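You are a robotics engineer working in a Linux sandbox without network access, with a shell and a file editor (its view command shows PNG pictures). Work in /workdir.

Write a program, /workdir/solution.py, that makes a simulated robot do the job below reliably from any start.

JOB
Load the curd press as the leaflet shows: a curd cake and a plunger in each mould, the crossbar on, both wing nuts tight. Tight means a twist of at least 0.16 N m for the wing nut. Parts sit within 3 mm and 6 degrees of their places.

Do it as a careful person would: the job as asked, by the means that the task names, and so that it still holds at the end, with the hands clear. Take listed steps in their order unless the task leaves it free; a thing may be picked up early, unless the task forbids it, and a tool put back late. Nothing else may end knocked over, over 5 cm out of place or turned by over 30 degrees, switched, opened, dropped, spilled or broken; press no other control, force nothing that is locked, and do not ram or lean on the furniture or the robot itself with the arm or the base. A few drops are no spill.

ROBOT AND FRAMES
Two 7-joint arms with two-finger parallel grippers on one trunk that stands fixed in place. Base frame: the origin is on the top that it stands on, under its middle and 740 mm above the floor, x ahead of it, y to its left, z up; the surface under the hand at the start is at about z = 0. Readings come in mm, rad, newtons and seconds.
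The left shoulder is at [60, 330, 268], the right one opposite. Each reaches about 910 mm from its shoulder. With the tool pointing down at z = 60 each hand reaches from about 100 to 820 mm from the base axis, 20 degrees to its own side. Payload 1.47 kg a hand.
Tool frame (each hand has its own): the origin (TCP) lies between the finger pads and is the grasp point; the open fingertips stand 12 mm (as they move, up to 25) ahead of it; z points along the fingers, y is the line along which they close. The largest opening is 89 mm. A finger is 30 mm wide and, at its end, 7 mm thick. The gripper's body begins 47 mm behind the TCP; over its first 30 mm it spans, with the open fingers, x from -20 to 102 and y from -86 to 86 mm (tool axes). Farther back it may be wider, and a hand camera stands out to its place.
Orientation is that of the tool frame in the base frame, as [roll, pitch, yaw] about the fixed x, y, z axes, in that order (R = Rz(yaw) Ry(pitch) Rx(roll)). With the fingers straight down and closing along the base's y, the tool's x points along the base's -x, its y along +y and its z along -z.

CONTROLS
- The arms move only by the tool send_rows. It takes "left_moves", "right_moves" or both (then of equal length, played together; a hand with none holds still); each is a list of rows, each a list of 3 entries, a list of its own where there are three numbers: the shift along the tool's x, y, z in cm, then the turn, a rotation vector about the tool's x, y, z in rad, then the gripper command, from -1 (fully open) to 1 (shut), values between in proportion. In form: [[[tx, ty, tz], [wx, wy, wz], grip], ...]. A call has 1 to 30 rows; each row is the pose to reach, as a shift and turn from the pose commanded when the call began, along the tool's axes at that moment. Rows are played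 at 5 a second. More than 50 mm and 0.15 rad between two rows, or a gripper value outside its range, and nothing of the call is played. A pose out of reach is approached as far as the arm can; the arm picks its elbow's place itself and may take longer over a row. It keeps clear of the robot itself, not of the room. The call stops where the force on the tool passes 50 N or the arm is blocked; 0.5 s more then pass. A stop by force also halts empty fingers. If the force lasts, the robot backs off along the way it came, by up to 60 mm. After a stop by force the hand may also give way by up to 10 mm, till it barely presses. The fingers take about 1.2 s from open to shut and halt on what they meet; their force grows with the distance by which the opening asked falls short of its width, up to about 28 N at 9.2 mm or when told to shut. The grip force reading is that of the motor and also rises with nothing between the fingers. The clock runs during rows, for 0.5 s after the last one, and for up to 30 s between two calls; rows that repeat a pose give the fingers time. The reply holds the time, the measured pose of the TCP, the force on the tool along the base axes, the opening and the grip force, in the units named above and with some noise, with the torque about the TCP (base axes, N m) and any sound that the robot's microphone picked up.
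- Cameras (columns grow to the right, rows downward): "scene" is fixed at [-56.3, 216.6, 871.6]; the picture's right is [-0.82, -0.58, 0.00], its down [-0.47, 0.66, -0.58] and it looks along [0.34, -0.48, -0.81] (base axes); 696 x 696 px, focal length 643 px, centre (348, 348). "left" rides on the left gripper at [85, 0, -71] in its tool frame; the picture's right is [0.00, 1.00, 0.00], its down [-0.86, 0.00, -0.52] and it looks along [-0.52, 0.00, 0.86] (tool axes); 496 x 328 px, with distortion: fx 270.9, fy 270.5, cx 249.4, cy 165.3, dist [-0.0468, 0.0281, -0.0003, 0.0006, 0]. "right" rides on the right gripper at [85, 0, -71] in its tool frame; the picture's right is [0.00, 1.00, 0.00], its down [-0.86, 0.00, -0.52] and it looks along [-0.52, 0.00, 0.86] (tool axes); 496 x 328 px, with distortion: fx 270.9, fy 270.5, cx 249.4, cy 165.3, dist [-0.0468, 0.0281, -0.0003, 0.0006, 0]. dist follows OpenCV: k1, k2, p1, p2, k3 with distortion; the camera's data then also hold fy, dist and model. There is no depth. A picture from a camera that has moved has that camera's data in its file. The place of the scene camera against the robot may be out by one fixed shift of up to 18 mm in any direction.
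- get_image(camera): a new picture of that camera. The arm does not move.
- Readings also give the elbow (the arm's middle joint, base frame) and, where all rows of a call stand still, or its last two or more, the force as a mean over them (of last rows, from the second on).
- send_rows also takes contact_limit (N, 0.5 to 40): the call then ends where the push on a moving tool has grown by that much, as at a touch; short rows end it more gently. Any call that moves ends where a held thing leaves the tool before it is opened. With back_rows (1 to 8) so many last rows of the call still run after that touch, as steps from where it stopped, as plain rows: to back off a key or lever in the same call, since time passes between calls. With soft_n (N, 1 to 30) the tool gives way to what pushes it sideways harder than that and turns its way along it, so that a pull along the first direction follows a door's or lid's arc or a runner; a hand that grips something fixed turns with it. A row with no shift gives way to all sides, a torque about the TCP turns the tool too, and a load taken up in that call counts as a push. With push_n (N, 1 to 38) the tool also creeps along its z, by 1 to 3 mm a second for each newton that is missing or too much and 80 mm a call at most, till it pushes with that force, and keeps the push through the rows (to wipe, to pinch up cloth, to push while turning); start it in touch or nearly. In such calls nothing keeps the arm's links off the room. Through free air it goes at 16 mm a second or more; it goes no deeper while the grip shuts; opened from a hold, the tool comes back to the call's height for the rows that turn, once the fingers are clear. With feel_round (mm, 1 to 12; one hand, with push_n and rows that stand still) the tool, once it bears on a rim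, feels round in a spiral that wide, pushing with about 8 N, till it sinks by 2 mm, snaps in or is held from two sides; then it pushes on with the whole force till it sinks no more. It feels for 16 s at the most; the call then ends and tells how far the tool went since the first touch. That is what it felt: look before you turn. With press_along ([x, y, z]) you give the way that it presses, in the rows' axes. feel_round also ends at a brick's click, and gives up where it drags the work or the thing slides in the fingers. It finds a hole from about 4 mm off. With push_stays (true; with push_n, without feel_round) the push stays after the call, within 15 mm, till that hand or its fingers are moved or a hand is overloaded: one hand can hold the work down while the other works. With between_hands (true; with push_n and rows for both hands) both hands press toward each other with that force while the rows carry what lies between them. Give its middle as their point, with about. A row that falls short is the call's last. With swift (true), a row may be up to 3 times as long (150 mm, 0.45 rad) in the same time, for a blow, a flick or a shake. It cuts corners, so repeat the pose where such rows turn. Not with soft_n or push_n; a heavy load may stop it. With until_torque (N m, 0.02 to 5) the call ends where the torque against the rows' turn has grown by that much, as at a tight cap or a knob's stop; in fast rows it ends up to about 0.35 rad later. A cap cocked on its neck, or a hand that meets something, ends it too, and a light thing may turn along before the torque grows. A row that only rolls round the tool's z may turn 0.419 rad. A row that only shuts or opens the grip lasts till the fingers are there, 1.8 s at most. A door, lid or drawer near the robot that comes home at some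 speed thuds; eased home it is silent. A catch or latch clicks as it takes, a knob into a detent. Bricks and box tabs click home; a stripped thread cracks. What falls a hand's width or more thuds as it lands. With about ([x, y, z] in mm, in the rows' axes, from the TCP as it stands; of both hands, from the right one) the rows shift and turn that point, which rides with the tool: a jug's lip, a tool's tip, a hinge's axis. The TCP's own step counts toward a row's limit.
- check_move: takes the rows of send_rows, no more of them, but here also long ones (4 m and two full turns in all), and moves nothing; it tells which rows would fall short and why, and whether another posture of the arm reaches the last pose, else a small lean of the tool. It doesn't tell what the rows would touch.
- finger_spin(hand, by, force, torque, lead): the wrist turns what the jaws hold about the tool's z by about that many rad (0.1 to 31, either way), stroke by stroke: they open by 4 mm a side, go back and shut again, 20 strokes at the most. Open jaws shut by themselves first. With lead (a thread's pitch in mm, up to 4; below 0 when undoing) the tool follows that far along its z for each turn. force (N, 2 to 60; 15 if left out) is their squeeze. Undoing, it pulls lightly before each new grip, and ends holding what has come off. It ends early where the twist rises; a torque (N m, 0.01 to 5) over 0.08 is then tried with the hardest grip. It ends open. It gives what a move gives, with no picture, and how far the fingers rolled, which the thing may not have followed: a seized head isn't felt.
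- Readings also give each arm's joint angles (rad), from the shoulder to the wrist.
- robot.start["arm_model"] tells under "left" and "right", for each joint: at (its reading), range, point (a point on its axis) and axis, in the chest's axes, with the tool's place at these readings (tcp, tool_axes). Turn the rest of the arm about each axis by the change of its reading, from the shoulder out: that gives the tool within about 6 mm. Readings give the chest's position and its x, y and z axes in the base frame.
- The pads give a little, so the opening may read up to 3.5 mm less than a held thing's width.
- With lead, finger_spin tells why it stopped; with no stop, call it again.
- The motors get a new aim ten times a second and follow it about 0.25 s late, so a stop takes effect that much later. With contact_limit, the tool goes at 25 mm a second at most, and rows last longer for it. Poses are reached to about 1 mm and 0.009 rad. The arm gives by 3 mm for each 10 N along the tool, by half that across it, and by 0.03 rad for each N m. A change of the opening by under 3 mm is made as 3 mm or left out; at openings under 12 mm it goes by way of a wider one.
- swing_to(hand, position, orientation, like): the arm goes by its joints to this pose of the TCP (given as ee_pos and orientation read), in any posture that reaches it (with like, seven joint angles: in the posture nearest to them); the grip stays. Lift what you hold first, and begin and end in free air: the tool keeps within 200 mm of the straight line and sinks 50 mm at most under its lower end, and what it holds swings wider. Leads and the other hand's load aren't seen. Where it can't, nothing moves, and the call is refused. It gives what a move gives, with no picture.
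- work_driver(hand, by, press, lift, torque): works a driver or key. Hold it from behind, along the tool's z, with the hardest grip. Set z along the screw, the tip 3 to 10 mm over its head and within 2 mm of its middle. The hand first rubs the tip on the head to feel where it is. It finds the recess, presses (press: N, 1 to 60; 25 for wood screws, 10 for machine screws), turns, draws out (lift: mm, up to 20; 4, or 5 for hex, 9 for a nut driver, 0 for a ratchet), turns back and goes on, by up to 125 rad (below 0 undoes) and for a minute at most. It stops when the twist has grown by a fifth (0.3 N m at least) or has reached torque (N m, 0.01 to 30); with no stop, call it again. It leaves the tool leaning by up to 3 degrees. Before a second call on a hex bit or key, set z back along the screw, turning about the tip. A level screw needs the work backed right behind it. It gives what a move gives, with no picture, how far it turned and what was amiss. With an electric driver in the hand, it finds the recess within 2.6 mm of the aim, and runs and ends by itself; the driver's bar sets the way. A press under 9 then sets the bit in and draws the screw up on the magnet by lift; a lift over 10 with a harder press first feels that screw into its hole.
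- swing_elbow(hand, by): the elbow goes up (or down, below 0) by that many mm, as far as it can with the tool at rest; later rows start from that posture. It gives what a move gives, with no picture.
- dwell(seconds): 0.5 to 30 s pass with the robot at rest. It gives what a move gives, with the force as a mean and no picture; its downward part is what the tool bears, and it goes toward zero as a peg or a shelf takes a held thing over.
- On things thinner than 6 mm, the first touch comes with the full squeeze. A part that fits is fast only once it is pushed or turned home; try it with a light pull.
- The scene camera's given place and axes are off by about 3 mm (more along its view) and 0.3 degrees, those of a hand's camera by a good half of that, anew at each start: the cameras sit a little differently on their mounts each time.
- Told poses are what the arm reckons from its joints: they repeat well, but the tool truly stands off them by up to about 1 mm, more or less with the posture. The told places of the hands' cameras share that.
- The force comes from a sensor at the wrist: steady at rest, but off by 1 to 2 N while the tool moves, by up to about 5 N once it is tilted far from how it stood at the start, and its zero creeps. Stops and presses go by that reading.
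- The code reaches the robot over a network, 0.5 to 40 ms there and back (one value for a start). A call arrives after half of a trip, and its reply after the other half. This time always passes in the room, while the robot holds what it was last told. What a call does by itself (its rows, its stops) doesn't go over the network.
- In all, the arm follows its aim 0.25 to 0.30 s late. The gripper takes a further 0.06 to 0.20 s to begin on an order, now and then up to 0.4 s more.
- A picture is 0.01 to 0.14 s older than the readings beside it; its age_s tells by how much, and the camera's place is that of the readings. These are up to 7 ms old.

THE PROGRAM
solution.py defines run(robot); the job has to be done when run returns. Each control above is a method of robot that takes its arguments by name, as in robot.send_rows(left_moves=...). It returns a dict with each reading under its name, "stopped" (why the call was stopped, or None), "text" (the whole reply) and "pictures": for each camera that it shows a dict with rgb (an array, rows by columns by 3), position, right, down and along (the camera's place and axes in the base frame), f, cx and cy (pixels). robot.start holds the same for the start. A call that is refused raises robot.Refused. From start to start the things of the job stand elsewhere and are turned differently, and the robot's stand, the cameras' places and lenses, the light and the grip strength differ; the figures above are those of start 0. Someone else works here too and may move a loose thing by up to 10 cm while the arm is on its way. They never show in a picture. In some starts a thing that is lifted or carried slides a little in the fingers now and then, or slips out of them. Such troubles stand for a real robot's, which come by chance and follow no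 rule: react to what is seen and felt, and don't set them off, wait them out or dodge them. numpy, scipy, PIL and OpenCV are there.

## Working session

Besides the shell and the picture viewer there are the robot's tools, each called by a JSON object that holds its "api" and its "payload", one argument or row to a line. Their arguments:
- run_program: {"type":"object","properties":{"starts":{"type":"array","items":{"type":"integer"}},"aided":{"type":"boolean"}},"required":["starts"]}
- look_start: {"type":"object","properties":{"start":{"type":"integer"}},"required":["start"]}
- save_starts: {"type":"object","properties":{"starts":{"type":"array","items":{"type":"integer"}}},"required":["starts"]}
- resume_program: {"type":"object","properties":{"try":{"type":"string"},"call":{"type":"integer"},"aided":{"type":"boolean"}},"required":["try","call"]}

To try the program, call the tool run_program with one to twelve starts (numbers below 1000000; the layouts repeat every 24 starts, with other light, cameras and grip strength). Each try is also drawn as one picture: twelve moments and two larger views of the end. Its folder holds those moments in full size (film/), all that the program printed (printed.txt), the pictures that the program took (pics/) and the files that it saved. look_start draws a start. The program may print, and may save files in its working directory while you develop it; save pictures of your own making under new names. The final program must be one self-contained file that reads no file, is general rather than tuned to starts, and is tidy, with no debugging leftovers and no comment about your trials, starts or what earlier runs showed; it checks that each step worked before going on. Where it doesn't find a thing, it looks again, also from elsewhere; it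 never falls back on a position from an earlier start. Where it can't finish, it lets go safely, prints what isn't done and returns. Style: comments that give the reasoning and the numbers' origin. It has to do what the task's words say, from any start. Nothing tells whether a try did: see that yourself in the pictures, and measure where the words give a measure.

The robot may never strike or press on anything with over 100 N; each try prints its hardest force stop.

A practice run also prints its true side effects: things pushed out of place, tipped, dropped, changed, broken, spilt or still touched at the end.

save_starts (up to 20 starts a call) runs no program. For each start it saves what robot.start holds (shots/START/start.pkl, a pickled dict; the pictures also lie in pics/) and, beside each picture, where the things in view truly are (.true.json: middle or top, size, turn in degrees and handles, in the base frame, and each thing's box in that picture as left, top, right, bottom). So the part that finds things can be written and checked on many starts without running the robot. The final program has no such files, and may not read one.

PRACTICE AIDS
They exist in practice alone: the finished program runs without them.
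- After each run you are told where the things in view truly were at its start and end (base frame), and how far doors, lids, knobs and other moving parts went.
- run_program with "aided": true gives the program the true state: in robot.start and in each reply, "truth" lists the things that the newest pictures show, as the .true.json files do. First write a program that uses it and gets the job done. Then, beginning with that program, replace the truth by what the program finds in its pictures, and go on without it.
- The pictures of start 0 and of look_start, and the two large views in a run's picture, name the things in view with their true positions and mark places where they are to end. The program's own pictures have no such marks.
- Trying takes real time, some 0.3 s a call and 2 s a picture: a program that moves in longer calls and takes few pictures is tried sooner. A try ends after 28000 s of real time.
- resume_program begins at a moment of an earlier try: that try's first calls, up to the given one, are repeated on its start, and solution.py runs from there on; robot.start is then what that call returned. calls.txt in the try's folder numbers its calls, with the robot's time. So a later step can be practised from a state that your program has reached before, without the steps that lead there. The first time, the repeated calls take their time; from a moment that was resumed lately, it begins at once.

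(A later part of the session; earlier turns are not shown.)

```bash
cd /workdir && cat src/e_search.py src/f_motion.py
```

```text
# ---------------------------------------------------------------- finding things

CELL = 2                              # the maps' grid, about one pixel of a picture taken from the survey height
MAP_X, MAP_Y = np.arange(20, 660, CELL), np.arange(-780, 780, CELL)     # what the hands reach in front of the trunk
BEARINGS = 12                         # classes of edge direction
# log(red / blue) of each thing's faces, with room for the cameras' colour casts: wood is warm, the table is below 0.
WARMTH = {"press": (-0.05, 1.2), "bar": (0.33, 0.9), "plunger": (0.42, 1.2), "mould": (0.03, 0.55),
          "cake": (-0.05, 0.3), "nut": (-0.05, 0.45), "leaflet": (0, 0.5)}
LEAFLET_AT_REST = frame((0, 0, 133), turn_about(1, -np.pi / 3))         # its face leans back by 30 degrees


class Overhead:
    """The pictures laid on level planes: an edge at a plane's height falls on the same cells in all of them."""

    def __init__(self, pictures):
        self.pictures, self.planes = pictures, {}

    def plane(self, z):
        """For each bearing, a map of how surely an edge runs that way at the height z."""
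        if z not in self.planes:
            grid = np.stack(np.meshgrid(MAP_X[1::4] + CELL / 2, MAP_Y[1::4] + CELL / 2, [z], indexing="ij"), -1)[:, :, 0]
            edges, seen = 0, 0.3
            for picture in self.pictures:
                pixels = cv2.resize(np.float32(picture.project(grid)), None, fx=4, fy=4)
                flat, clear = sample(picture.colour, pixels), sample(picture.clear, pixels)
                slope = cv2.Scharr(flat, -1, 0, 1, scale=1 / 32) + 1j * cv2.Scharr(flat, -1, 1, 0, scale=1 / 32)
                # Squaring doubles the slope's angle, so that it doesn't matter which side is the brighter.
                square = -(slope ** 2).mean(2) / (cv2.GaussianBlur(flat.mean(2), (0, 0), 3) + 25) ** 2
                size = abs(square) + 1e-9
                edges, seen = edges + clear * np.tanh(np.sqrt(size) / FAINT_EDGE) ** 2 * square / size, seen + clear
            ways = np.exp(-2j * np.pi * np.arange(BEARINGS) / BEARINGS).astype(np.complex64)
            self.planes[z] = [np.pad((edges / seen * way).real, 130) for way in ways]
        return self.planes[z]

    def score(self, outline, pose):
        """The mean edge strength under an outline's level edges, with pose's origin put on each cell in turn."""
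        points, ways = carry(pose, outline[:, :3]), outline[:, 3:6] @ pose[:3, :3].T
        use = (abs(ways[:, 2]) < 0.4) & (points[:, 2] < 100)
        cells = np.rint(points[use] / (CELL, CELL, 10)).astype(int)
        bearings = np.rint(np.arctan2(ways[use, 1], ways[use, 0]) / np.pi * BEARINGS).astype(int) % BEARINGS
        total = np.zeros((len(MAP_X), len(MAP_Y)), np.float32)
        for (i, j, k), bearing in zip(cells + (130, 130, 0), bearings):
            total += self.plane(10 * k)[bearing][i:i + len(MAP_X), j:j + len(MAP_Y)]
        return total / len(cells)

    def guesses(self, kind, rest, floors, yaws):
        """The poses at which the outline scores best, each with its score."""
        size = max(abs(x) + max(shape[:2]) for x, shape in SOLIDS[kind])
        outline = Thing(kind, rest).outline(np.array([1, 0, 3000]), size / 7)
        poses = [standing((0, 0, floor), yaw) @ rest for floor in floors for yaw in yaws]
        best, which = np.zeros((len(MAP_X), len(MAP_Y)), np.float32), np.zeros((len(MAP_X), len(MAP_Y)), np.int16)
        for index, pose in enumerate(poses):
            score = self.score(outline, pose)
            np.putmask(which, score > best, index)
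            np.maximum(best, score, out=best)
        peaks = np.argwhere((best == ndimage.maximum_filter(best, 11)) & (best > 0.4 * best.max() + 0.02))
        peaks = sorted(peaks, key=lambda cell: -best[tuple(cell)])[:150]
        return [(best[i, j], frame((MAP_X[i], MAP_Y[j], 0)) @ poses[which[i, j]]) for i, j in peaks]


@functools.lru_cache
def body_points(kind):
    """Points spread through a thing's body, in its own frame."""
    size = max(abs(x) + max(shape[:4]) for x, shape in SOLIDS[kind])
    points = np.random.default_rng(0).uniform(-size, size, (40000, 3))
    depth = np.min([solid.distance(points) for solid in Thing(kind, np.eye(4)).solids()], 0)
    return points[(depth < -1) & (points[:, 2] > -15)][:200]


def colour_share(thing, pictures, others):
    """How much of the thing has its kind's colour in the pictures."""
    points, (low, high), fits = carry(thing.pose, body_points(thing.kind)), WARMTH[thing.kind], []
    for picture in pictures:
        seen = picture.shows(points) & ~hidden(points, picture.eye, others)
        colour = sample(picture.colour, picture.project(points)[None])[0][seen] + 4
        warmth = np.log(colour[:, 0] / colour[:, 2])
        fits.append(np.clip(np.minimum(warmth - low, high - warmth) / 0.12 + 1, 0, 1))
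    return np.concatenate(fits).sum() / (len(np.concatenate(fits)) + 10)


def overlaps(thing, others):
    """Whether it stands in the room that one of the others takes up, their hollows included."""
    def inside(a, b):
        solids = [Solid(b.pose @ frame((x, 0, 0)), *shape[:5]) for x, shape in SOLIDS[b.kind]]
        return np.mean(np.min([solid.distance(carry(a.pose, body_points(a.kind))) for solid in solids], 0) < 0) > 0.15
    return any(inside(thing, other) or inside(other, thing) for other in others)


def search(view, kind, known, fixtures):
    """Things of a kind apart from the known ones, the likeliest first, each with a mark from 0 to 1."""
    rest = LEAFLET_AT_REST if kind == "leaflet" else np.eye(4)
    floors = (0,) if kind in ("press", "leaflet") else (0, 10, 20)
    # The yaw's step moves a thing's ends by 5 mm, an edge's width on the maps; half a turn changes nothing.
    count = {"press": 80, "bar": 76, "leaflet": 132, "nut": 14}.get(kind, 1)
    others, rough, found = solids_of(known) + fixtures, [], []
    for score, pose in view.guesses(kind, rest, floors, np.linspace(-np.pi / 2, np.pi / 2, count, endpoint=False)):
        thing = Thing(kind, pose)
        if not overlaps(thing, known) and least_gap(thing.point(0.5)[None], [np.eye(4)], fixtures) > 8:
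            rough.append((score * colour_share(thing, view.pictures, others), thing))
    for _, thing in sorted(rough, key=lambda pair: -pair[0])[:8]:
        share = measure(thing, view.pictures, SEARCH_SPREAD[kind], others)
        if not overlaps(thing, known + [other for _, other in found]):
            found.append((share * colour_share(thing, view.pictures, others), thing))
    return sorted(found, key=lambda pair: -pair[0])


SEARCH_SPREAD = {"press": (3, 3, 0, 0, 0, 0.02), "leaflet": (4, 15, 2, 0, 0.02, 0.02), "bar": (3, 3, 5, 0.02, 0.02, 0.02),
                 "mould": (3, 3, 4, 0.15, 0.15, 0), "cake": (3, 3, 4, 0.15, 0.15, 0), "plunger": (3, 3, 4, 0.1, 0.1, 0),
                 "nut": (2, 2, 4, 0.03, 0.03, 0.15)}


# ---------------------------------------------------------------- moving an arm

WIDE_OPEN = 89.6      # the opening that the command -1 stands for; it is linear down to 0 at +1
OWN_GAP = 20          # the robot halts a row at about this gap in the sphere model
CRUISE_FLOOR = 170    # between places, hands and loads stay above the press's posts (150 high)
UNSEEN_TOP = 270      # where it hasn't looked, the program takes the room as filled up to the leaflet's height
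YAWS = np.radians(np.arange(0, 360, 30))
CAMERA_PLACE = (85, 0, -71)


class Trouble(Exception):
    """A step did not work out; it may be tried again."""


def between(start, goal, stride):
    """Poses on the straight way to goal, at most stride mm and 0.1 rad apart."""
    step = inverse(start) @ goal
    rotvec = Rotation.from_matrix(step[:3, :3]).as_rotvec()
    count = int(max(np.linalg.norm(step[:3, 3]) / stride, np.linalg.norm(rotvec) / 0.1)) + 1
    return [start @ frame(step[:3, 3] * k / count, turn(rotvec * k / count)) for k in range(1, count + 1)]


def apart(a, b):
    """How far two poses differ in mm, with a turn counted at 100 mm from its axis."""
    step = inverse(a) @ b
    return max(np.linalg.norm(step[:3, 3]), 100 * Rotation.from_matrix(step[:3, :3]).magnitude())


def effort(a, b):
    """The joint motion between postures; the last joint's counts less, as it only rolls the hand."""
    return np.linalg.norm((a - b) * [1, 1, 1, 1, 1, 1, 0.5], axis=-1)


class Hand:
    """One arm with its gripper and camera. Both hands share the readings and the list of tall obstacles."""

    def __init__(self, robot, side, readings, tall):
        self.robot, self.side, self.readings, self.tall = robot, side, readings, tall
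        self.arm, self.other = Arm(side, robot.start), None
        self.aim, self.opening = self.pose, WIDE_OPEN      # as last commanded
        self.load = np.zeros((0, 4))                       # spheres round what it holds, in tool axes
        self.mount, self.calibrated, self.parked = np.zeros(6), False, False
        self.random = np.random.default_rng(0)

    def call(self, control, **arguments):
        try:
            reply = getattr(self.robot, control)(**arguments)
        except self.robot.Refused as refusal:
            raise Trouble(f"{control} was refused ({refusal})")
        self.readings.update(reply)
        return reply

    def reading(self, name):
        return np.array(self.readings[f"{self.side}_{name}"], float)

    @property
    def pose(self):
        return frame(self.reading("ee_pos"), Rotation.from_euler("xyz", self.reading("orientation")).as_matrix())

    @property
    def joints(self):
        return self.reading("joint angles")

    @property
    def width(self):
        return float(self.reading("gripper_width"))

    @property
    def spheres(self):
        return self.arm.spheres(self.joints)[0]

    def look(self):
        """A picture, once the arm has come to rest: pictures are up to 0.14 s older than the readings."""
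        self.call("dwell", seconds=0.5)
        data = self.call("get_image", camera=self.side)["pictures"][self.side]
        in_view = np.vstack([self.spheres[self.arm.link < 7], self.other.spheres, MAST])
        return Picture(data, self.mount, self.pose, self.width, in_view)

    # ---- rows

    def play(self, poses, **options):
        """Send the poses as rows, and return why the call stopped, if it did."""
        grip = float(np.clip(1 - 2 * self.opening / WIDE_OPEN, -1, 1))
        steps = [inverse(self.aim) @ pose for pose in poses]
        rows = [[(step[:3, 3] / 10).tolist(), Rotation.from_matrix(step[:3, :3]).as_rotvec().tolist(), grip] for step in steps]
        stopped = self.call("send_rows", **{self.side + "_moves": rows}, **options)["stopped"] or ""
        if "row's line" in stopped:      # after a touch the command stays on its line, as far as the tool got
            self.aim = min(between(self.aim, poses[-1], 0.2), key=lambda pose: np.linalg.norm((pose - self.pose)[:3, 3]))
        else:
            self.aim = self.pose if stopped or apart(self.pose, poses[-1]) > 2.5 else poses[-1]
        return stopped

    def line(self, goal, stride=20, **options):
        """Go straight toward goal, by stride mm a row, and return how far short of it the tool ended.

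        The robot also stops where it believes the load lost. With a lightly held cake that is often a false
        alarm, and the next picture tells; so the move goes on.
        """
        for _ in range(8):
            poses = between(self.aim, goal, stride)
            stopped = self.play(poses[:30], **options)
            if "left the tool" not in stopped and (stopped or apart(self.aim, goal) < 1e-3 or apart(self.aim, poses[0]) < 1):
                break
        return apart(self.aim, goal)

    def go(self, goal, stride=20):
        """A straight move through free air, which has to arrive."""
        if self.line(goal, stride) > 2.5:
            raise Trouble(f"the {self.side} hand did not get through to {goal[:3, 3].round()}")

    def rise(self, height):
        """Straight up to that height, or as far as the arm gets."""
        if self.aim[2, 3] < height:
            self.line(raised(self.aim, min(30, height - self.aim[2, 3])), 6)
            self.line(raised(self.aim, height - self.aim[2, 3]))

    def grip(self, opening):
        self.opening = min(opening, WIDE_OPEN)
        if self.play([self.aim]):
            self.play([self.aim])

    def grip_softly(self, opening):
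        """Close on something soft. Fingers that halt on it early go on to hunt for their force, squeezing and letting
        go by turns; so they are opened and closed anew until they stay at rest."""
        wide = self.opening
        for _ in range(12):
            self.opening = opening
            restless, width = self.play([self.aim]) or abs(self.width - opening) > 2, self.width
            for _ in range(3):
                restless = restless or abs(self.call("dwell", seconds=0.5)[self.side + "_gripper_width"] - width) > 0.8
            if not restless:
                return
            self.grip(wide)

    def roll(self, start, first, last, lead=0, **options):
        """Roll about the tool's z from one angle to another, counted from the pose start, and sink by lead mm a turn."""
        angles = np.linspace(first, last, int(abs(last - first) / 0.33) + 2)
        return self.play([raised(rolled(start, angle), lead * (first - angle) / (2 * np.pi)) for angle in angles[1:]], **options)

    # ---- swings

    def slack(self, q, cruising=True):
        """By how many mm the postures q beat the wanted gaps; below 0 they don't.

        Unless cruising, the hand and its load are left to the finer check against the things' solids.
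        """
        arm = self.arm
        spheres, tools = arm.spheres(q), arm.tool(q)
        held = np.tile(self.load, (len(tools), 1, 1))
        held[..., :3] = np.einsum("nij,sj->nsi", tools[:, :3, :3], self.load[:, :3]) + tools[:, None, :3, 3]
        outer = np.concatenate([spheres[:, arm.link == 7], held], 1)
        swept = spheres[:, (arm.link >= 3) & (arm.link < 7)]
        gaps = [arm.own_gap(spheres) - OWN_GAP, 500 * (arm.stop_gap(q) - 0.04),
                gap_between(spheres[:, arm.link >= 3], self.other.spheres) - OWN_GAP,
                (spheres[..., 2] - spheres[..., 3])[:, (arm.link == 3) | (arm.link == 4)].min(1) - UNSEEN_TOP - 25]
        if cruising:
            swept = np.concatenate([swept, outer], 1)
            gaps += [gap_between(outer, part) - OWN_GAP for part in (spheres[:, arm.link <= 2], self.other.spheres, MAST)]
        gaps.append((swept[..., 2] - swept[..., 3]).min(1) - CRUISE_FLOOR + (0 if cruising else 30))
        gaps += [(solid.distance(swept[..., :3]) - swept[..., 3]).min(1) - 25 for solid in self.tall]
        return np.minimum.reduce(gaps)

    def hop_is_clear(self, a, b, least):
        q = np.linspace(a, b, int(abs(b - a).max() / 0.06) + 2)
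        return self.slack(q[len(q) // 2][None])[0] >= least and self.slack(q).min() >= least

    def route(self, goal):
        """Postures that lead to goal by straight hops in joint space: two trees that grow toward each other."""
        start = self.joints
        least = min(0, self.slack(np.array([start, goal])).min()) - 2
        if self.hop_is_clear(start, goal, least):
            return [goal]
        trees = [[[start]], [[goal]]]
        for attempt in range(1500):
            grown, other = trees[attempt % 2], trees[1 - attempt % 2]
            aim = start + self.random.random(7) * (goal - start) + self.random.normal(0, 0.25 + attempt / 1000, 7)
            aim = np.clip(aim, self.arm.low + 0.1, self.arm.high - 0.1)
            branch = min(grown, key=lambda path: np.linalg.norm(path[-1] - aim))
            aim = branch[-1] + (aim - branch[-1]) * min(1, 1.0 / np.linalg.norm(aim - branch[-1]))
            if not self.hop_is_clear(branch[-1], aim, least):
                continue
            grown.append(branch + [aim])
            partner = min(other, key=lambda path: np.linalg.norm(path[-1] - aim))
            if self.hop_is_clear(aim, partner[-1], least):
                path = (grown[-1] + partner[::-1])[::-1 if attempt % 2 else 1]
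                short, at = [], 0
                while at < len(path) - 1:
                    at = next(i for i in range(len(path) - 1, at, -1) if i == at + 1 or self.hop_is_clear(path[at], path[i], least))
                    short.append(path[at])
                return short
        raise Trouble(f"no clear way for the {self.side} arm")

    def swing(self, goal):
        """Take the arm to the posture goal, in hops short enough for swing_to to go straight."""
        self.parked = False
        for corner in self.route(goal):
            start = self.joints
            for q in np.linspace(start, corner, int(abs(corner - start).max() / 1.2) + 2)[1:]:
                pose = self.arm.tool(q)[0]
                stopped = self.call("swing_to", hand=self.side, position=pose[:3, 3].tolist(), like=q.tolist(),
                                    orientation=Rotation.from_matrix(pose[:3, :3]).as_euler("xyz").tolist())["stopped"]
                self.aim = self.pose if stopped else pose
                if stopped:
                    raise Trouble(f"the {self.side} arm was {stopped}")

    def ways(self, poses):
        """The postures at poses[0] from which rows get through all of poses, with a cost for tight ones."""
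        arm = self.arm
        q = arm.postures(poses[-1], 0.12)
        if len(q):
            q = q[self.slack(q, len(poses) == 1) >= 0]
        if not len(q):
            return q, np.zeros(0)
        path, arrived = arm.follow(q, poses[::-1])
        slack = np.minimum.reduce([self.slack(postures, False) for postures in path] + [self.slack(path[-1])])
        room = np.min([arm.own_gap(arm.spheres(postures)) for postures in path[[0, -1]]], 0) - OWN_GAP
        cost = np.maximum(0, 25 - room) / 8 + 8 * np.maximum(0, 0.3 - arm.stop_gap(path).min(0))
        return path[-1][arrived & (slack >= 0)], cost[arrived & (slack >= 0)]

    def choices(self, columns):
        """For columns of poses, each with a cost of its own: all their ways as postures, costs and column numbers."""
        found = [(np.zeros((0, 7)), np.zeros(0), np.zeros(0, int))]
        for number, (poses, own_cost) in enumerate(columns):
            q, cost = self.ways(poses)
            found.append((q, cost + own_cost, np.full(len(q), number)))
        return [np.concatenate(part) for part in zip(*found)]

    def reach(self, columns):
        """Swing to the top of the column that is the easiest to get through, and return that column's poses."""
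        q, cost, number = self.choices(columns)
        if not len(q):
            raise Trouble(f"the {self.side} arm has no room there")
        best = (cost + effort(q, self.joints)).argmin()
        self.swing(q[best])
        return columns[number[best]][0]

    def park(self):
        """Out to its own side and high up, where the arm hides nothing and is in nobody's way."""
        if not self.parked:
            place = self.arm.shoulder + (110, np.copysign(310, self.arm.shoulder[1]), 150)
            self.reach([([pointing_down(place, yaw)], 0) for yaw in YAWS[::3]])
            self.parked = True
```

```bash
cd /workdir && cat src/g_job.py | head -250
```

```text
# ---------------------------------------------------------------- the job

# The leaflet's order, with the places of the parts' feet in the press's frame: each stands on the one before.
STEPS = [("mould", (SEAT_X, 0, TRAY_TOP)), ("mould", (-SEAT_X, 0, TRAY_TOP)),
         ("cake", (SEAT_X, 0, TRAY_TOP)), ("cake", (-SEAT_X, 0, TRAY_TOP)),
         ("plunger", (SEAT_X, 0, 68)), ("plunger", (-SEAT_X, 0, 68)),
         ("bar", (0, 0, 120)), ("nut", (POST_X, 0, 138)), ("nut", (-POST_X, 0, 138))]

# width: between the fingers when held; asked: the opening asked; tips: the fingertips' height over the foot;
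# offsets: the grip's distance from the middle, away from the camera; enters: the foot's height over its place when it
# first meets something; leaves: the same when it is let go.
Handling = collections.namedtuple("Handling", "width asked tips offsets enters leaves")
HANDLING = {
    "mould": Handling(59, 0, 37, (0,), 5, 0),
    # A cake gives: at 44 mm it is held with 3 N, half of what would dent it.
    "cake": Handling(44.5, 44, 24, (0,), 62, 0),
    "plunger": Handling(22.7, 0, 30, (0,), 20, 0),
    # Off its middle, so that one of its holes is in the picture.
    "bar": Handling(32, 0, 1.5, (30, 70), 30, 0),
    # Across the wings' tips, which leaves the bore in view. It sinks onto the post till the thread begins.
    "nut": Handling(41.6, 0, 6, (0,), 12, 7.3)}
OPENINGS = {"mould": 73, "cake": 63, "plunger": 42, "bar": 47, "nut": 55}      # about 6 mm of air to each side
HOVER_FOOT = CRUISE_FLOOR + 15      # the height of a carried part's foot
HOLDING_FORCE = 0.7                 # empty fingers read up to 0.3 N, and on a soft cake 1.4 or more
SURE = 0.4                          # things in view match with 0.5 to 0.9 of their outline, mere clutter with 0.3

# What stands low on the table of the robot itself: the mast's foot and plate, and the arms' columns with their flanges.
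ROBOT_FEET = [Solid(np.eye(4), 48, 48, 0, 85, True), Solid(np.eye(4), 72, 27, 85, 105),
              *[Solid(frame((60, y, 0)), radius, radius, 0, top, True) for y in (330, -330) for radius, top in ((65, 15), (48, 160))]]

RING_PLAY = 1.3                         # how far a mould can slide in its ring on the tray
THREAD_PITCH = 1.25
HUB_GRIP = 138 + 4 + fingertip(17)      # the TCP's height with the fingertips round a nut's hub, 4 mm over the bar
TWIST = 0.26                            # N m: the 0.16 asked, and twice the torque reading's noise


def looking_down(eye, yaw):
    """A tool pose that leans so that the camera, at eye, looks nearly straight down."""
    rot = pointing_down((0, 0, 0), yaw)[:3, :3] @ turn_about(1, 0.45)
    return frame(eye - rot @ CAMERA_PLACE, rot)


def levelled(thing):
    """Its pose made upright, unless it leans as much as it would with its foot partly on a board (10 mm thick)."""
    least = 0.05 if thing.kind == "bar" else 0.13
    return standing(thing.pose[:3, 3], yaw_of(thing.pose)) if tilt_of(thing.pose) < least else thing.pose


def hold_of(kind, offset=0):
    """The tool's pose in the frame of the part that it holds."""
    hold = pointing_down((-offset, 0, HANDLING[kind].tips + fingertip(HANDLING[kind].width)), 0)
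    return rolled(hold, np.pi / 2) if kind == "nut" else hold


def spread_of(kind, shift, tilt):
    return shift, shift, shift, *(tilt * (0.3 if kind == "bar" else 1),) * 2, {"bar": shift / 150, "nut": shift / 20}.get(kind, 0)


def release_pose(kind, goal, in_hand):
    """The tool's pose for letting go of a part over goal, and from how far above it the last, slow way begins."""
    handling = HANDLING[kind]
    tool = goal @ inverse(in_hand)
    lift = handling.leaves
    if kind == "cake":      # the fingers don't fit into the mould: they stop 2 mm over its rim, and the cake drops
        lift = goal[2, 3] + HEIGHT["mould"] + 2 - carry(tool, np.vstack(finger_parts(handling.width)))[:, 2].min()
    return raised(tool, lift), handling.enters + 10 - lift


def load_spheres(kind, in_hand):
    return np.c_[carry(in_hand, body_points(kind)[:40]), np.full(40, 8)]


class Job:
    def __init__(self, robot):
        readings, self.tall = dict(robot.start), [Solid(np.eye(4), 2000, 2000, 0, UNSEEN_TOP)]
        self.hand, idle = Hand(robot, "right", readings, self.tall), Hand(robot, "left", readings, self.tall)
        self.hand.other, idle.other = idle, self.hand
        self.press, self.leaflet = None, []
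        self.loose, self.placed = [], []
        self.held = self.in_hand = self.taken_at = None
        self.done = 0

    def use(self, hand):
        """One arm works at a time, while the other is parked."""
        hand.other.park()
        self.hand = hand

    def things(self, but=None):
        return [thing for thing in [self.press] + self.leaflet + self.loose + self.placed if thing and thing is not but]

    def obstacles(self, but=None):
        return solids_of(self.things(but)) + ROBOT_FEET

    # ---- finding the parts

    def overview(self, eye):
        for hand in (self.hand, self.hand.other):
            columns = [([looking_down(eye, yaw)], 0) for yaw in YAWS[3::6]]
            if len(hand.choices(columns)[0]):
                self.use(hand)
                hand.reach(columns)
                return [hand.look()]
        return []

    def best(self, view, kind, count):
        """Up to count things of a kind. The parts are laid out round the press, so far ones count for less."""
        marked = search(view, kind, self.things(), ROBOT_FEET)
        if self.press:
            marked = [(mark * np.interp(np.linalg.norm((thing.pose - self.press.pose)[:2, 3]), (550, 750), (1, 0)), thing)
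                      for mark, thing in marked]
        return [thing for mark, thing in sorted(marked, key=lambda pair: -pair[0])[:count] if mark > 0.33]

    def survey(self):
        """Look over the table for the press, the leaflet and all parts still to go in; from elsewhere if one is missing."""
        wanted, pictures = collections.Counter(kind for kind, _ in STEPS[self.done:]), []
        for x, shift in ((270, 0), (380, 90), (190, -90)):
            stations = [y + shift for y in (-500, -310, -120, 70, 260, 450)]
            stations = [y for y in stations if not self.press or abs(y - self.press.pose[1, 3]) < 420]
            for y in sorted(stations, reverse=self.hand.side == "left"):
                pictures += self.overview(np.array([x, y, 480]))
            view, self.loose = Overhead(pictures), []
            self.press = self.press or next(iter(self.best(view, "press", 1)), None)
            self.leaflet = self.leaflet or self.best(view, "leaflet", 1)
            # Large things first: they rule out their own edges as parts of smaller ones.
            for kind in sorted(wanted, key=("bar", "mould", "plunger", "cake", "nut").index):
                self.loose += self.best(view, kind, wanted[kind])
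            if self.press and self.leaflet and len(self.loose) == wanted.total():
                break
        if not self.press:
            raise Trouble("the press is nowhere to be seen")
        # Hands may go low within 200 mm of the things found; beyond that they stay high.
        spots = np.array([thing.pose[:2, 3] for thing in self.loose + [self.press]] + [self.hand.pose[:2, 3]] * bool(self.done))
        low, high = spots.min(0) - 200, spots.max(0) + 200
        fence = [(0, low[1] - 1000), (0, high[1] + 1000), (high[0] + 1000, 0)]
        self.tall[:] = solids_of(self.leaflet) + [Solid(frame((x, y, 0)), 1000, 1000, 0, UNSEEN_TOP) for x, y in fence]

    def calibrate(self):
        """The camera sits some 2 mm off its told place. Seen from all sides, the press shows by how much."""
        hand, pictures = self.hand, []
        for yaw in yaw_of(hand.aim) + np.pi / 2 * np.arange(4):
            columns = [([pointing_down(self.press.pose[:3, 3] + (0, 0, height), yaw + by) @ frame((30, 0, 0))], 3 * abs(by))
                       for by in (0, 0.35, -0.35) for height in (225, 290)]
            with contextlib.suppress(Trouble):
                hand.reach(columns)
                pictures.append(hand.look())
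        others = solids_of(self.things(self.press))
        if len(pictures) < 2 or measure(self.press, pictures, (3, 3, 0, 0, 0, 0.01), others, None, (2,) * 3 + (0.004,) * 3) < SURE:
            raise Trouble(f"the {hand.side} camera does not see the press well")
        hand.calibrated = True

    # ---- choosing a grip

    def column(self, kind, tool, foot, approach, but=None):
        """The poses from cruising height down to tool, the last approach mm along the fingers, and their cost.

        foot is the height of the part's foot at the end. The cost grows as the fingers' room shrinks.
        """
        near = tool @ frame((0, 0, -approach))
        poses = [raised(near, max(HOVER_FOOT - foot - near[2, 3] + tool[2, 3], 5)), near, tool]
        gap = hand_gap(between(poses[0], near, 15) + between(near, tool, 8), OPENINGS[kind], self.obstacles(but))
        return [(poses[:1] + between(poses[0], near, 80) + poses[2:], max(0, 14 - gap) / 3)] if gap > 1.5 else []

    def pick_columns(self, thing, hold):
        kind, pose = thing.kind, levelled(thing)
        approach = HEIGHT[kind] - HANDLING[kind].tips + 20
        return [column for yaw in (YAWS[::6] if kind in ("bar", "nut") else YAWS)
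                for column in self.column(kind, rolled(pose, yaw) @ hold, pose[2, 3], approach, thing)]

    def place_columns(self, kind, in_hand, place):
        """Columns that end where the part is let go. All but the bar may be turned at will."""
        columns = []
        for yaw in YAWS[::6] if kind == "bar" else np.r_[YAWS, YAWS + np.pi / 12]:
            tool, approach = release_pose(kind, rolled(self.press.pose @ frame(place), yaw), in_hand)
            columns += self.column(kind, tool, (tool @ in_hand)[2, 3], approach)
        return columns

    def plan(self, kind, place):
        """The hand, part, posture and column for which picking and placing together take the least effort."""
        for hand in (self.hand, self.hand.other):
            plans = []
            for offset in HANDLING[kind].offsets:
                hold = hold_of(kind, offset)
                hand.load = load_spheres(kind, inverse(hold))
                there, cost_there, _ = hand.choices(self.place_columns(kind, inverse(hold), place))
                for thing in (thing for thing in self.loose if thing.kind == kind):
                    columns = self.pick_columns(thing, hold)
                    here, cost, number = hand.choices(columns)
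                    if len(here) and len(there):
                        cost = cost + 0.4 * effort(here, hand.joints) + (cost_there + effort(here[:, None], there)).min(1)
                        best = cost.argmin()
                        plans.append((cost[best] + offset / 20, hand, thing, hold, here[best], columns[number[best]][0]))
            hand.load = hand.load[:0]
            if plans:
                return min(plans, key=lambda plan: plan[0])[1:]
        raise Trouble(f"no {kind} is in reach")

    # ---- picking

    def fetch(self, kind, place):
        hand, thing, hold, posture, poses = self.plan(kind, place)
        self.use(hand)
        if not hand.calibrated:
            self.calibrate()
        hand.grip(OPENINGS[kind])
        hand.swing(posture)
        self.take(thing, hold, poses)
        self.loose.remove(thing)
        self.taken_at, hand.load = hand.aim, load_spheres(kind, self.in_hand)
        hand.rise(hand.aim[2, 3] + HOVER_FOOT - thing.pose[2, 3])

    def take(self, thing, hold, poses):
        """From the top of a column, go down to a part and close the fingers on it."""
        hand, kind = self.hand, thing.kind
        handling, others, pictures = HANDLING[kind], solids_of(self.things(thing)), []
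        approach, grasp = apart(poses[-2], poses[-1]), poses[-1]
        # One look from cruising height and one from just above it, as it may have been moved meanwhile.
        for shift, tilt in ((5, 0.12), (1.5, 0.05)):
            pictures.append(hand.look())
            if measure(thing, pictures[-1:], spread_of(kind, shift, tilt), others) < SURE:
                raise Trouble(f"the {kind} is not where it was")
            measure(thing, pictures, spread_of(kind, 1.5, 0.05), others)
            thing.pose = levelled(thing)
            measure(thing, pictures, spread_of(kind, 1, 0), others)
            yaw = yaw_of(inverse(thing.pose) @ grasp @ inverse(hold))
            thing.pose = rolled(thing.pose, np.pi * round(yaw / np.pi) if kind in ("bar", "nut") else yaw)
            grasp = thing.pose @ hold
            hand.go(grasp @ frame((0, 0, -approach)))
        if hand.line(grasp, 3, contact_limit=5) > 4:
            raise Trouble(f"the fingers met something beside the {kind}")
        (hand.grip_softly if kind == "cake" else hand.grip)(handling.asked)
        if abs(hand.width - handling.width) > 3 or hand.reading("finger_force") < HOLDING_FORCE:
            raise Trouble(f"the fingers did not close on the {kind}")
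        self.held, self.in_hand = thing, inverse(hand.pose) @ thing.pose
        self.in_hand[1, 3] -= carry(self.in_hand, (0, 0, handling.tips))[1]      # closing has centred it

    def holds(self):
        hand = self.hand
        return abs(hand.width - HANDLING[self.held.kind].width) < 5 and hand.reading("finger_force") > HOLDING_FORCE

    def see_held(self):
        """A picture, and from it how the part now sits in the fingers: it can slide along them and pivot between them."""
        hand, thing = self.hand, self.held
        picture = hand.look()
        if not self.holds():
            raise Trouble(f"the {thing.kind} slipped out")
        if thing.kind == "cake":
            thing.squash = np.array([1, (hand.width + 1) / 50, 1])
        # One picture tells a small part's tilt only to 2 degrees or so: it counts as unmoved unless that fits clearly worse.
```

```bash
cd /workdir && cat src/g_job.py | tail -n +251; cat w/build.py w/devrun.py w/stub.py w/tr.py w/lg.py w/pic.py w/rec.py w/vis.py
```

```text
        fits, others, twist = [], solids_of(self.things(thing)), {"bar": 0.01, "nut": 0.05}.get(thing.kind, 0)
        for slide, pivot, doubt in ((1, 0.02 * (thing.kind == "bar"), 0), (2.5, 0.08, 0.04), (5, 0.2, 0.06)):
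            thing.pose = hand.pose @ self.in_hand
            share = measure(thing, [picture], (slide, 0.4, 1.5 * slide, 0, pivot, twist), others, hand.pose)
            fits.append((share - doubt, thing.pose))
        share, thing.pose = max(fits, key=lambda fit: fit[0])
        if share < 0.3:
            raise Trouble(f"the {thing.kind} sits askew in the fingers")
        self.in_hand = inverse(hand.pose) @ thing.pose
        return picture

    # ---- placing

    def see_place(self, picture, kind, place):
        """The place as this very picture shows it, so that the errors of arm and camera cancel against the part's."""
        press, beside = Thing("press", self.press.pose), [self.held] * bool(self.held)
        if measure(press, [picture], (1.5, 1.5, 0.3, 0, 0, 0.004), solids_of(self.things(self.press) + beside)) < 0.3:
            raise Trouble("the press is not where it was")
        if apart(press.pose, self.press.pose) > 2:      # more than the measuring error: it has been nudged
            self.move_press(press.pose)
        goal = press.pose @ frame(place)
        if kind in ("cake", "plunger"):      # they go into the mould, which has some play in its ring
            mould = min(self.placed[:2], key=lambda thing: np.linalg.norm((thing.pose - goal)[:3, 3]))
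            seen = Thing("mould", mould.pose)
            if measure(seen, [picture], (1.5, 1.5, 0.3, 0, 0, 0), solids_of(self.things(mould) + beside)) > SURE:
                goal[:2, 3] = seen.pose[:2, 3]
        return goal

    def move_press(self, pose):
        pose = standing((*pose[:2, 3], self.press.pose[2, 3]), yaw_of(pose))
        by = pose @ inverse(self.press.pose)
        for thing in [self.press] + self.placed:
            thing.pose = by @ thing.pose

    def align(self, kind, place):
        goal = self.see_place(self.see_held(), kind, place)
        yaw = yaw_of(inverse(goal) @ self.held.pose)
        tool, approach = release_pose(kind, rolled(goal, np.pi * round(yaw / np.pi) if kind == "bar" else yaw), self.in_hand)
        if hand_gap([tool], OPENINGS[kind], self.obstacles()) < 1:
            raise Trouble(f"the {kind} has slid so far that the fingers would be in the way")
        return tool, approach

    def put(self, kind, place):
        hand = self.hand
        self.see_held()
        hand.reach(self.place_columns(kind, self.in_hand, place))
        hand.go(raised(*self.align(kind, place)))
        # Where it catches on a rim or a post, it is lifted, aligned anew and tried a little to one side.
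        for aside in ((0, 0), (0, 0), (0.7, 0), (-0.7, 0), (0, 0.7), (0, -0.7)):
            tool, approach = self.align(kind, place)
            tool = frame((*aside, 0)) @ tool
            hand.go(raised(tool, approach - 5), 3)
            hand.line(raised(tool, 0 if kind == "cake" else -3), 1.2 if kind == "nut" else 2, contact_limit=3)
            if hand.aim[2, 3] - tool[2, 3] < 2.5 and (kind != "cake" or self.cake_has_entered(place)):
                break
            hand.go(raised(tool, approach), 4)
        else:
            raise Trouble(f"the {kind} will not go on")
        thing, self.held = Thing(kind, self.press.pose @ frame(place)), None
        thing.pose = standing(thing.pose[:3, 3] + HANDLING[kind].leaves * UP, yaw_of(tool @ self.in_hand))
        self.let_go(kind)
        hand.rise(tool[2, 3] + 45)
        self.check(thing, place)
        self.placed.append(thing)
        hand.rise(CRUISE_FLOOR + 45)

    def cake_has_entered(self, place):
        """The mould's rim can turn a cake in the fingers with too little force to be felt."""
        before = self.in_hand
        self.see_held()
        return apart(before, self.in_hand) < 12

    def centre_cake(self, place):
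        """A falling cake bounces to the mould's wall and can drag the mould to its ring, over 3 mm in all.

        Led once round in its ring and back to the middle, the mould sweeps the cake to the middle as well.
        """
        hand, mould, hold = self.hand, self.placed[self.done - 2], hold_of("mould")
        hand.grip(OPENINGS["mould"])
        self.take(mould, hold, hand.reach(self.pick_columns(mould, hold)))
        middle = frame((*(self.see_place(self.see_held(), "mould", place) - mould.pose)[:2, 3], 0)) @ hand.pose
        hand.play([frame(turn_about(2, angle) @ (RING_PLAY, 0, 0)) @ middle for angle in np.arange(12) * np.pi / 5] + [middle] * 3)
        self.held = None
        self.let_go("mould")
        hand.rise(middle[2, 3] + 60)
        self.check(mould, place)
        hand.rise(CRUISE_FLOOR + 45)

    def let_go(self, kind):
        self.hand.grip(OPENINGS[kind])
        self.hand.load = self.hand.load[:0]

    def check(self, thing, place):
        """See that a part that was let go stands within the 3 mm and 6 degrees asked."""
        picture = self.hand.look()
        share = measure(thing, [picture], spread_of(thing.kind, 1.5, 0.03), solids_of(self.things(thing)))
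        off = np.linalg.norm((thing.pose - self.see_place(picture, "", place))[:2, 3])
        if share < 0.3 or off > (7 if thing.kind == "cake" else 3) or tilt_of(thing.pose) > np.radians(6):
            raise Trouble(f"the {thing.kind} does not sit in its place")

    # ---- tightening

    def reach_nut(self, nut):
        """Take the open hand above a nut, in a posture that leaves the wrist half a turn and a bit clockwise."""
        hand, found = self.hand, []
        for yaw in YAWS:
            low = pointing_down((*nut.pose[:2, 3], HUB_GRIP), yaw)
            q, cost = hand.ways([raised(low, 55), low])
            if len(q):
                rolls = hand.arm.follow(q, [low])[0][0] + np.linspace(-0.1, np.pi + 0.2, 12)[:, None, None] * hand.arm.roll
                slack = hand.slack(rolls.reshape(-1, 7), False).reshape(12, -1).min(0)
                cost = cost + effort(q, hand.joints) + np.maximum(0, 20 - slack) / 4
                if least_gap(HAND_SKIN, [rolled(low, angle) for angle in YAWS[:7]], self.obstacles(nut)) > 10:
                    found += [(c, posture, low) for c, posture in zip(cost[slack >= 0], q[slack >= 0])]
        if not found:
            raise Trouble("the hand has no room to turn the wing nut")
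        _, posture, low = min(found, key=lambda way: way[0])
        hand.swing(posture)
        return low

    def twist(self, pose):
        """Turn to pose, and return the mean torque with which the nut then holds against the hand."""
        self.hand.play([pose] * 5)
        return self.hand.reading("moment")[2]

    def tighten(self, nut, place):
        """Run a nut down by half turns and then tighten it by feel.

        The fingers take it by the hub, so that their edges drive the wings: a grip on the wings' tips cams out.
        """
        hand = self.hand
        hand.grip(OPENINGS["nut"])
        low = self.reach_nut(nut)
        picture = hand.look()
        if measure(nut, [picture], (1, 1, 3, 0.01, 0.01, 0.3), solids_of(self.things(nut))) < 0.3:
            raise Trouble("the wing nut is not on its post")
        low[:2, 3] = self.see_place(picture, "nut", place)[:2, 3]
        angle = (yaw_of(low) - yaw_of(nut.pose)) % np.pi
        hand.go(raised(rolled(low, angle), 55))
        if hand.line(rolled(low, angle), 4, contact_limit=5) > 3:
            raise Trouble("the fingers met something beside the wing nut")
        zero, firm = self.twist(hand.aim), 0
        for _ in range(20):      # 12 half turns bring it down from the thread's start
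            hand.grip(0)
            if not 13 < hand.width < 21:
                raise Trouble("the fingers did not close on the wing nut's hub")
            stopped, angle = hand.roll(low, angle, np.pi, THREAD_PITCH, until_torque=0.08), np.pi
            if stopped:
                # It has come down. The torque now grows by about 0.035 N m for each of these steps.
                angle, height = wrap(yaw_of(low) - yaw_of(hand.pose) - np.pi / 2) + np.pi / 2, hand.aim[2, 3] - low[2, 3]
                while angle < np.pi + 0.1:
                    angle += 0.06
                    pose = raised(rolled(low, angle), height)
                    torque = self.twist(pose) - zero
                    firm += torque > TWIST - 0.05
                    # A torque that is enough but grows no more means that the press turns along.
                    if firm > 5 or torque > TWIST and self.twist(pose) - zero > TWIST - 0.04:
                        self.let_go("nut")
                        hand.rise(HUB_GRIP + 50)
                        return self.check_down(nut, place)
            hand.grip(OPENINGS["nut"])
            hand.roll(low, angle, angle - np.pi)
            angle -= np.pi
        raise Trouble("the wing nut does not get tight")

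    def check_down(self, nut, place):
        """A tight nut has to bear on the bar, and not be stuck higher up."""
        nut.pose = standing(carry(self.press.pose, place) + 3 * UP, yaw_of(self.hand.aim) + 0.3)
        measure(nut, [self.hand.look()], (0.5, 0.5, 4, 0, 0, 0.2), solids_of(self.things(nut)))
        if nut.pose[2, 3] > place[2] + 3:
            raise Trouble("the wing nut is stuck above the bar")

    # ---- the whole

    def clear_hand(self):
        """Put back what the hand still holds, open it and take it up."""
        hand = self.hand
        if self.held and self.held not in self.placed and self.holds():
            with contextlib.suppress(Trouble):
                kind, foot = self.held.kind, (self.taken_at @ self.in_hand)[2, 3]
                hand.rise(hand.aim[2, 3] + HOVER_FOOT - (hand.aim @ self.in_hand)[2, 3])
                poses = hand.reach(self.column(kind, self.taken_at, foot, 25))
                hand.go(poses[-2])
                hand.line(raised(poses[-1], -3), 2, contact_limit=3)
        self.held = None
        hand.grip(max(hand.opening, hand.width + 14))
        hand.load = hand.load[:0]
        hand.rise(CRUISE_FLOOR + 60)

    def step(self, kind, place):
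        """One step of the leaflet. After a mishap the table is looked over anew and the step is tried again."""
        for attempt in range(6):
            try:
                if attempt:
                    self.clear_hand()
                if len(self.placed) == self.done:
                    if attempt or not self.press:
                        self.survey()
                    self.fetch(kind, place)
                    self.put(kind, place)
                if kind == "cake":
                    self.centre_cake(place)
                if kind == "nut":
                    self.tighten(self.placed[-1], place)
                return True
            except Trouble as trouble:
                print(f"{kind}: {trouble}")
        return False

    def work(self):
        for hand in (self.hand, self.hand.other):
            hand.rise(UNSEEN_TOP + 70)
        while self.done < len(STEPS) and self.step(*STEPS[self.done]):
            self.done += 1
        with contextlib.suppress(Trouble):
            self.clear_hand()
            self.hand.park()
        left = ", ".join(kind for kind, _ in STEPS[self.done:])
        print(f"Not done: {left}." if left else "The press is loaded and both wing nuts are tight.")


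def run(robot):
    Job(robot).work()
import glob,sys
src=''.join(open(f).read() for f in sorted(glob.glob('/workdir/src/*.py')))
open('/workdir/w/lib.py','w').write(src)
if len(sys.argv)>1 and sys.argv[1]=='final': open('/workdir/solution.py','w').write(src)
import sys,time; sys.path.insert(0,'/workdir/w')
import lib
from lib import *
from rec import Rec
np.set_printoptions(precision=1,suppress=True,linewidth=200)
KIND={'base':'press','mould':'mould','cake':'cake','plunger':'plunger','crossbar':'bar','nut':'nut'}
def go(robot,main=None,verbose=True):
    robot=Rec(robot); t0=time.time(); log=open('dev.txt','w')
    job=Job(robot)
    def say(*a): print(f"[{robot.n} {job.hand.readings['clock']:.0f}s r{time.time()-t0:.0f}]",*a,file=log,flush=True)
    m0=lib.measure
    def measure(thing,pictures,spread,others=(),about=None,mount_spread=(0,)*6):
        who=sys._getframe(1).f_code.co_name; p0=thing.pose.copy()
        sh=m0(thing,pictures,spread,others,about,mount_spread)
        if who!='search':
            s=f"{who} {thing.kind} n{len(pictures)} sh{sh:.2f} {thing.pose[:3,3]} d{(thing.pose-p0)[:3,3]} t{np.degrees(tilt_of(thing.pose)):.1f} y{np.degrees(yaw_of(thing.pose)):.1f}"
            if robot.truth:
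                c=thing.point(.5) if thing.kind!='press' else thing.pose[:3,3]+[0,0,75]
                T=[t for t in robot.truth if KIND.get(t['name'].split()[-1])==thing.kind]
                if T: t=min(T,key=lambda t:np.linalg.norm(c-t['centre'])); s+=f" | err{c-t['centre']} t{t['tilt']} y{t['yaw']}"
            if who=='calibrate': s+=f" mount {pictures[0].mount*[1,1,1,1e3,1e3,1e3]}"
            if who=='see_held': s+=f" w{job.hand.width} inhand{(inverse(job.hand.pose)@thing.pose)[:3,3]}"
            if who=='take' and spread[3]==0 and len(pictures)==1: return sh
            if who!='take' or spread[3]==0 or sh<.6 or tilt_of(thing.pose)>.04: say(s.replace('see_','').replace('[ ','[').replace('  ',' '))
        return sh
    lib.measure=measure
    def wrapm(cls,name,after=None):
        f=getattr(cls,name)
        def g(self,*a,**k):
            old=robot.tag
            if cls is Job: robot.tag=name+(' '+a[0] if a and isinstance(a[0],str) else '')
            try: r=f(self,*a,**k)
            except Trouble as e: say(name,'TROUBLE',e); raise
            finally: robot.tag=old
            if after: after(self,r,*a,**k)
            return r
        setattr(cls,name,g)
    wrapm(Job,'survey',lambda s,r:say('survey',[(t.kind,t.pose[:3,3].round().tolist(),round(np.degrees(tilt_of(t.pose)))) for t in s.things()]))
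    wrapm(Job,'plan',lambda s,r,*a:say('plan',a,r[0].side,r[1].pose[:3,3],'yaw',round(np.degrees(yaw_of(r[4][-1]))),r[3]))
    for n in ('fetch','put','centre_cake','tighten','clear_hand','calibrate'): wrapm(Job,n,lambda s,r,*a,n=n:say(n,'ok'))
    wrapm(Job,'twist',lambda s,r,*a:say('twist',f"{np.degrees(yaw_of(s.hand.pose)):.0f}",r,s.hand.width))
    def ln(s,r,goal,*a,**k):
        if k or r>1: say('line',k,f'short {r:.1f}',s.pose[:3,3],'goal',goal[:3,3],'F',s.reading('contact_force'),(s.readings['stopped'] or '')[:70])
    wrapm(Hand,'line',ln)
    def cl(s,r,c,**k):
        ex=[l for l in r['text'].split('\n') if l.startswith(('heard','stops so'))]
        if ex or 'left the' in (r['stopped'] or ''): say('EVENT',robot.tag,c,ex,(r['stopped'] or '')[:80],s.pose[:3,3],s.width)
    wrapm(Hand,'call',cl)
    wrapm(Hand,'grip_softly',lambda s,r,*a:say('softly',s.width,s.reading('finger_force')))
    (main or Job.work)(job); say('end'); print('clock',job.hand.readings['clock'],'real',round(time.time()-t0))
import sys; sys.path.insert(0,'/workdir/w')
from devrun import go
def run(robot): go(robot)
import sys,re
# tr.py run before after [max] : context round the TROUBLE lines
d=sys.argv[1]; B=int(sys.argv[2]); A=int(sys.argv[3]); M=int(sys.argv[4]) if len(sys.argv)>4 else 99; skip=int(sys.argv[5]) if len(sys.argv)>5 else 0
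L=[re.sub(r' +',' ',re.sub(r' r\d+\]',']',l.rstrip())) for l in open(f'runs/{d}/dev.txt') if 'place press' not in l or 'sh0.2' in l or 'sh0.3' in l]
show=set(); n=0; last=-9
for i,l in enumerate(L):
    if 'TROUBLE' in l and i>last+3:
        n+=1; last=i
        if skip<n<=M: show|=set(range(max(0,i-B),min(len(L),i+A+1)))
p=-1; print('==',d)
for i in sorted(show):
    if i>p+1: print('...')
    print(L[i][:165]); p=i
import sys,re,glob; sys.path.insert(0,'/workdir/w')
from rec import load
import numpy as np
d=sys.argv[1]; a=int(sys.argv[2]); b=int(sys.argv[3]) if len(sys.argv)>3 else 10**6
for i,(n,kw,r,tag) in enumerate(load(d)):
    if not a<=i<=b: continue
    s='left' if 'left_moves' in kw or kw.get('hand')=='left' or kw.get('camera')=='left' else 'right' if n!='dwell' else s0
    s0=s
    k={x:v for x,v in kw.items() if 'moves' not in x and x not in('like','position','orientation','hand')}
    if n=='send_rows': rows=kw[s+'_moves']; k['rows']=(len(rows),np.round(rows[-1][0],2).tolist(),np.round(rows[-1][1],2).tolist(),round((1-rows[-1][2])*44.8,1))
    if 'clock' in r: print(i,tag,n,s,k,r['clock'],r[s+'_ee_pos'],'F',r[s+'_contact_force'],'M',r[s+'_moment'],'w',r[s+'_gripper_width'],r[s+'_finger_force'],(r['stopped'] or '')[:110],[l[:200] for l in r['text'].split('\n') if not re.match('left_|right_|chest|clock|left joints|right joints|stopped',l)] or '')
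    else: print(i,tag,n,s,k,r.get('text',r.get('refused'))[:150])
import sys; sys.path.insert(0,'/workdir/w')
from rec import load
from rect import tile
import cv2,numpy as np
# pic.py run calls [scale] [x0,x1,y0,y1]
L=load('/workdir/runs/'+sys.argv[1]); S=float(sys.argv[3]) if len(sys.argv)>3 else 1
c=[int(v) for v in sys.argv[4].split(',')] if len(sys.argv)>4 else (0,496,0,328); ims=[]
for i in map(int,sys.argv[2].split(',')):
    while L[i][0]!='get_image': i-=1
    im=cv2.resize(list(L[i][2]['pictures'].values())[0]['rgb'][c[2]:c[3],c[0]:c[1],::-1].copy(),None,fx=S,fy=S,interpolation=cv2.INTER_CUBIC)
    cv2.putText(im,f'{i} {L[i][3]}',(3,14),0,.5,(0,255,255),1); ims.append(im)
tile(ims,W=1600)
import pickle, time, numpy as np
class Rec:
    """dev wrapper: logs every call and reply"""
    def __init__(self, robot):
        self._r=robot; self.start=robot.start; self.Refused=robot.Refused; self.f=open('log.pkl','wb'); self.n=0
        self.truth=robot.start.get('truth'); self.tag=''
        pickle.dump(('start',{},dict(robot.start),''),self.f)
    def __getattr__(self,name):
        def call(**kw):
            self.n+=1
            try: r=getattr(self._r,name)(**kw)
            except self.Refused as e:
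                pickle.dump((name,kw,{'refused':str(e)},self.tag),self.f); self.f.flush(); raise
            if r.get('truth') is not None: self.truth=r['truth']
            pickle.dump((name,kw,r,self.tag),self.f); self.f.flush()
            return r
        return call
def load(path):
    out=[]
    with open(path+'/log.pkl','rb') as f:
        while True:
            try: out.append(pickle.load(f))
            except EOFError: return out
import sys; sys.path.insert(0,'/workdir/w')
from lib import *
from rec import load
from rect import tile
np.set_printoptions(precision=2,suppress=True,linewidth=200)
KIND={'base':'press','mould':'mould','cake':'cake','plunger':'plunger','crossbar':'bar','nut':'nut'}
class S: pass
def shots(path,mounts=None):
    out=[]; now={}; mounts=mounts or {s:np.zeros(6) for s in ('left','right')}; arms=None; known=[]
    for i,(n,kw,r,tag) in enumerate(load('/workdir/runs/'+path)):
        now.update({k:v for k,v in r.items()})
        if arms is None: arms={s:Arm(s,now) for s in ('left','right')}
        if n=='get_image' and kw['camera']!='scene':
            s=kw['camera']; tool=frame(now[s+'_ee_pos'],Rotation.from_euler('xyz',now[s+'_orientation']).as_matrix())
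            sp=np.vstack([arms[a].spheres(now[a+'_joint angles'])[0][arms[a].link<(7 if a==s else 8)] for a in ('left','right')])
            p=Picture(r['pictures'][s],mounts[s],tool,now[s+'_gripper_width'],sp); p.side=s; p.call=i; p.tag=tag; p.q=np.array(now[s+'_joint angles']); p.width=now[s+'_gripper_width']
            p.truth=r.get('truth') or []; p.things=[]
            for t in p.truth:
                k=KIND.get(t['name'].split()[-1])
                if k:
                    th=Thing(k,standing(t['centre'][:2]+[t['centre'][2]-HEIGHT.get(k,150)/2 if t['tilt'] else t['foot_top_z'][0]],np.radians(t['yaw']))); th.tilt=t['tilt']; p.things.append(th)
            out.append(p)
    return out
def draw(p,things,S=3,crop=None,others=None,maxw=620):
    im=cv2.resize(p.data['rgb'][...,::-1].copy(),None,fx=S,fy=S,interpolation=cv2.INTER_CUBIC); allp=[]
    for t in things:
        tr=Trace(t,p,solids_of([o for o in (others or things) if o is not t]),1)
        if not len(tr.points): continue
        off,trust=tr.match(np.zeros(len(tr.points)),0.8); allp.append(tr.pixels)
        for px,w in zip(tr.pixels,trust): cv2.circle(im,tuple(np.int32(((px+.5)*S-.5)*16)),16,(0,255,0) if w>.5 else (0,0,255),-1,cv2.LINE_AA,4)
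    if crop and allp:
        a=np.vstack(allp); lo=np.maximum(a.min(0)-crop,0)*S; hi=(a.max(0)+crop)*S; im=im[int(lo[1]):int(hi[1]),int(lo[0]):int(hi[0])]
    if im.shape[1]>maxw: im=cv2.resize(im,None,fx=maxw/im.shape[1],fy=maxw/im.shape[1],interpolation=cv2.INTER_AREA)
    return im
```

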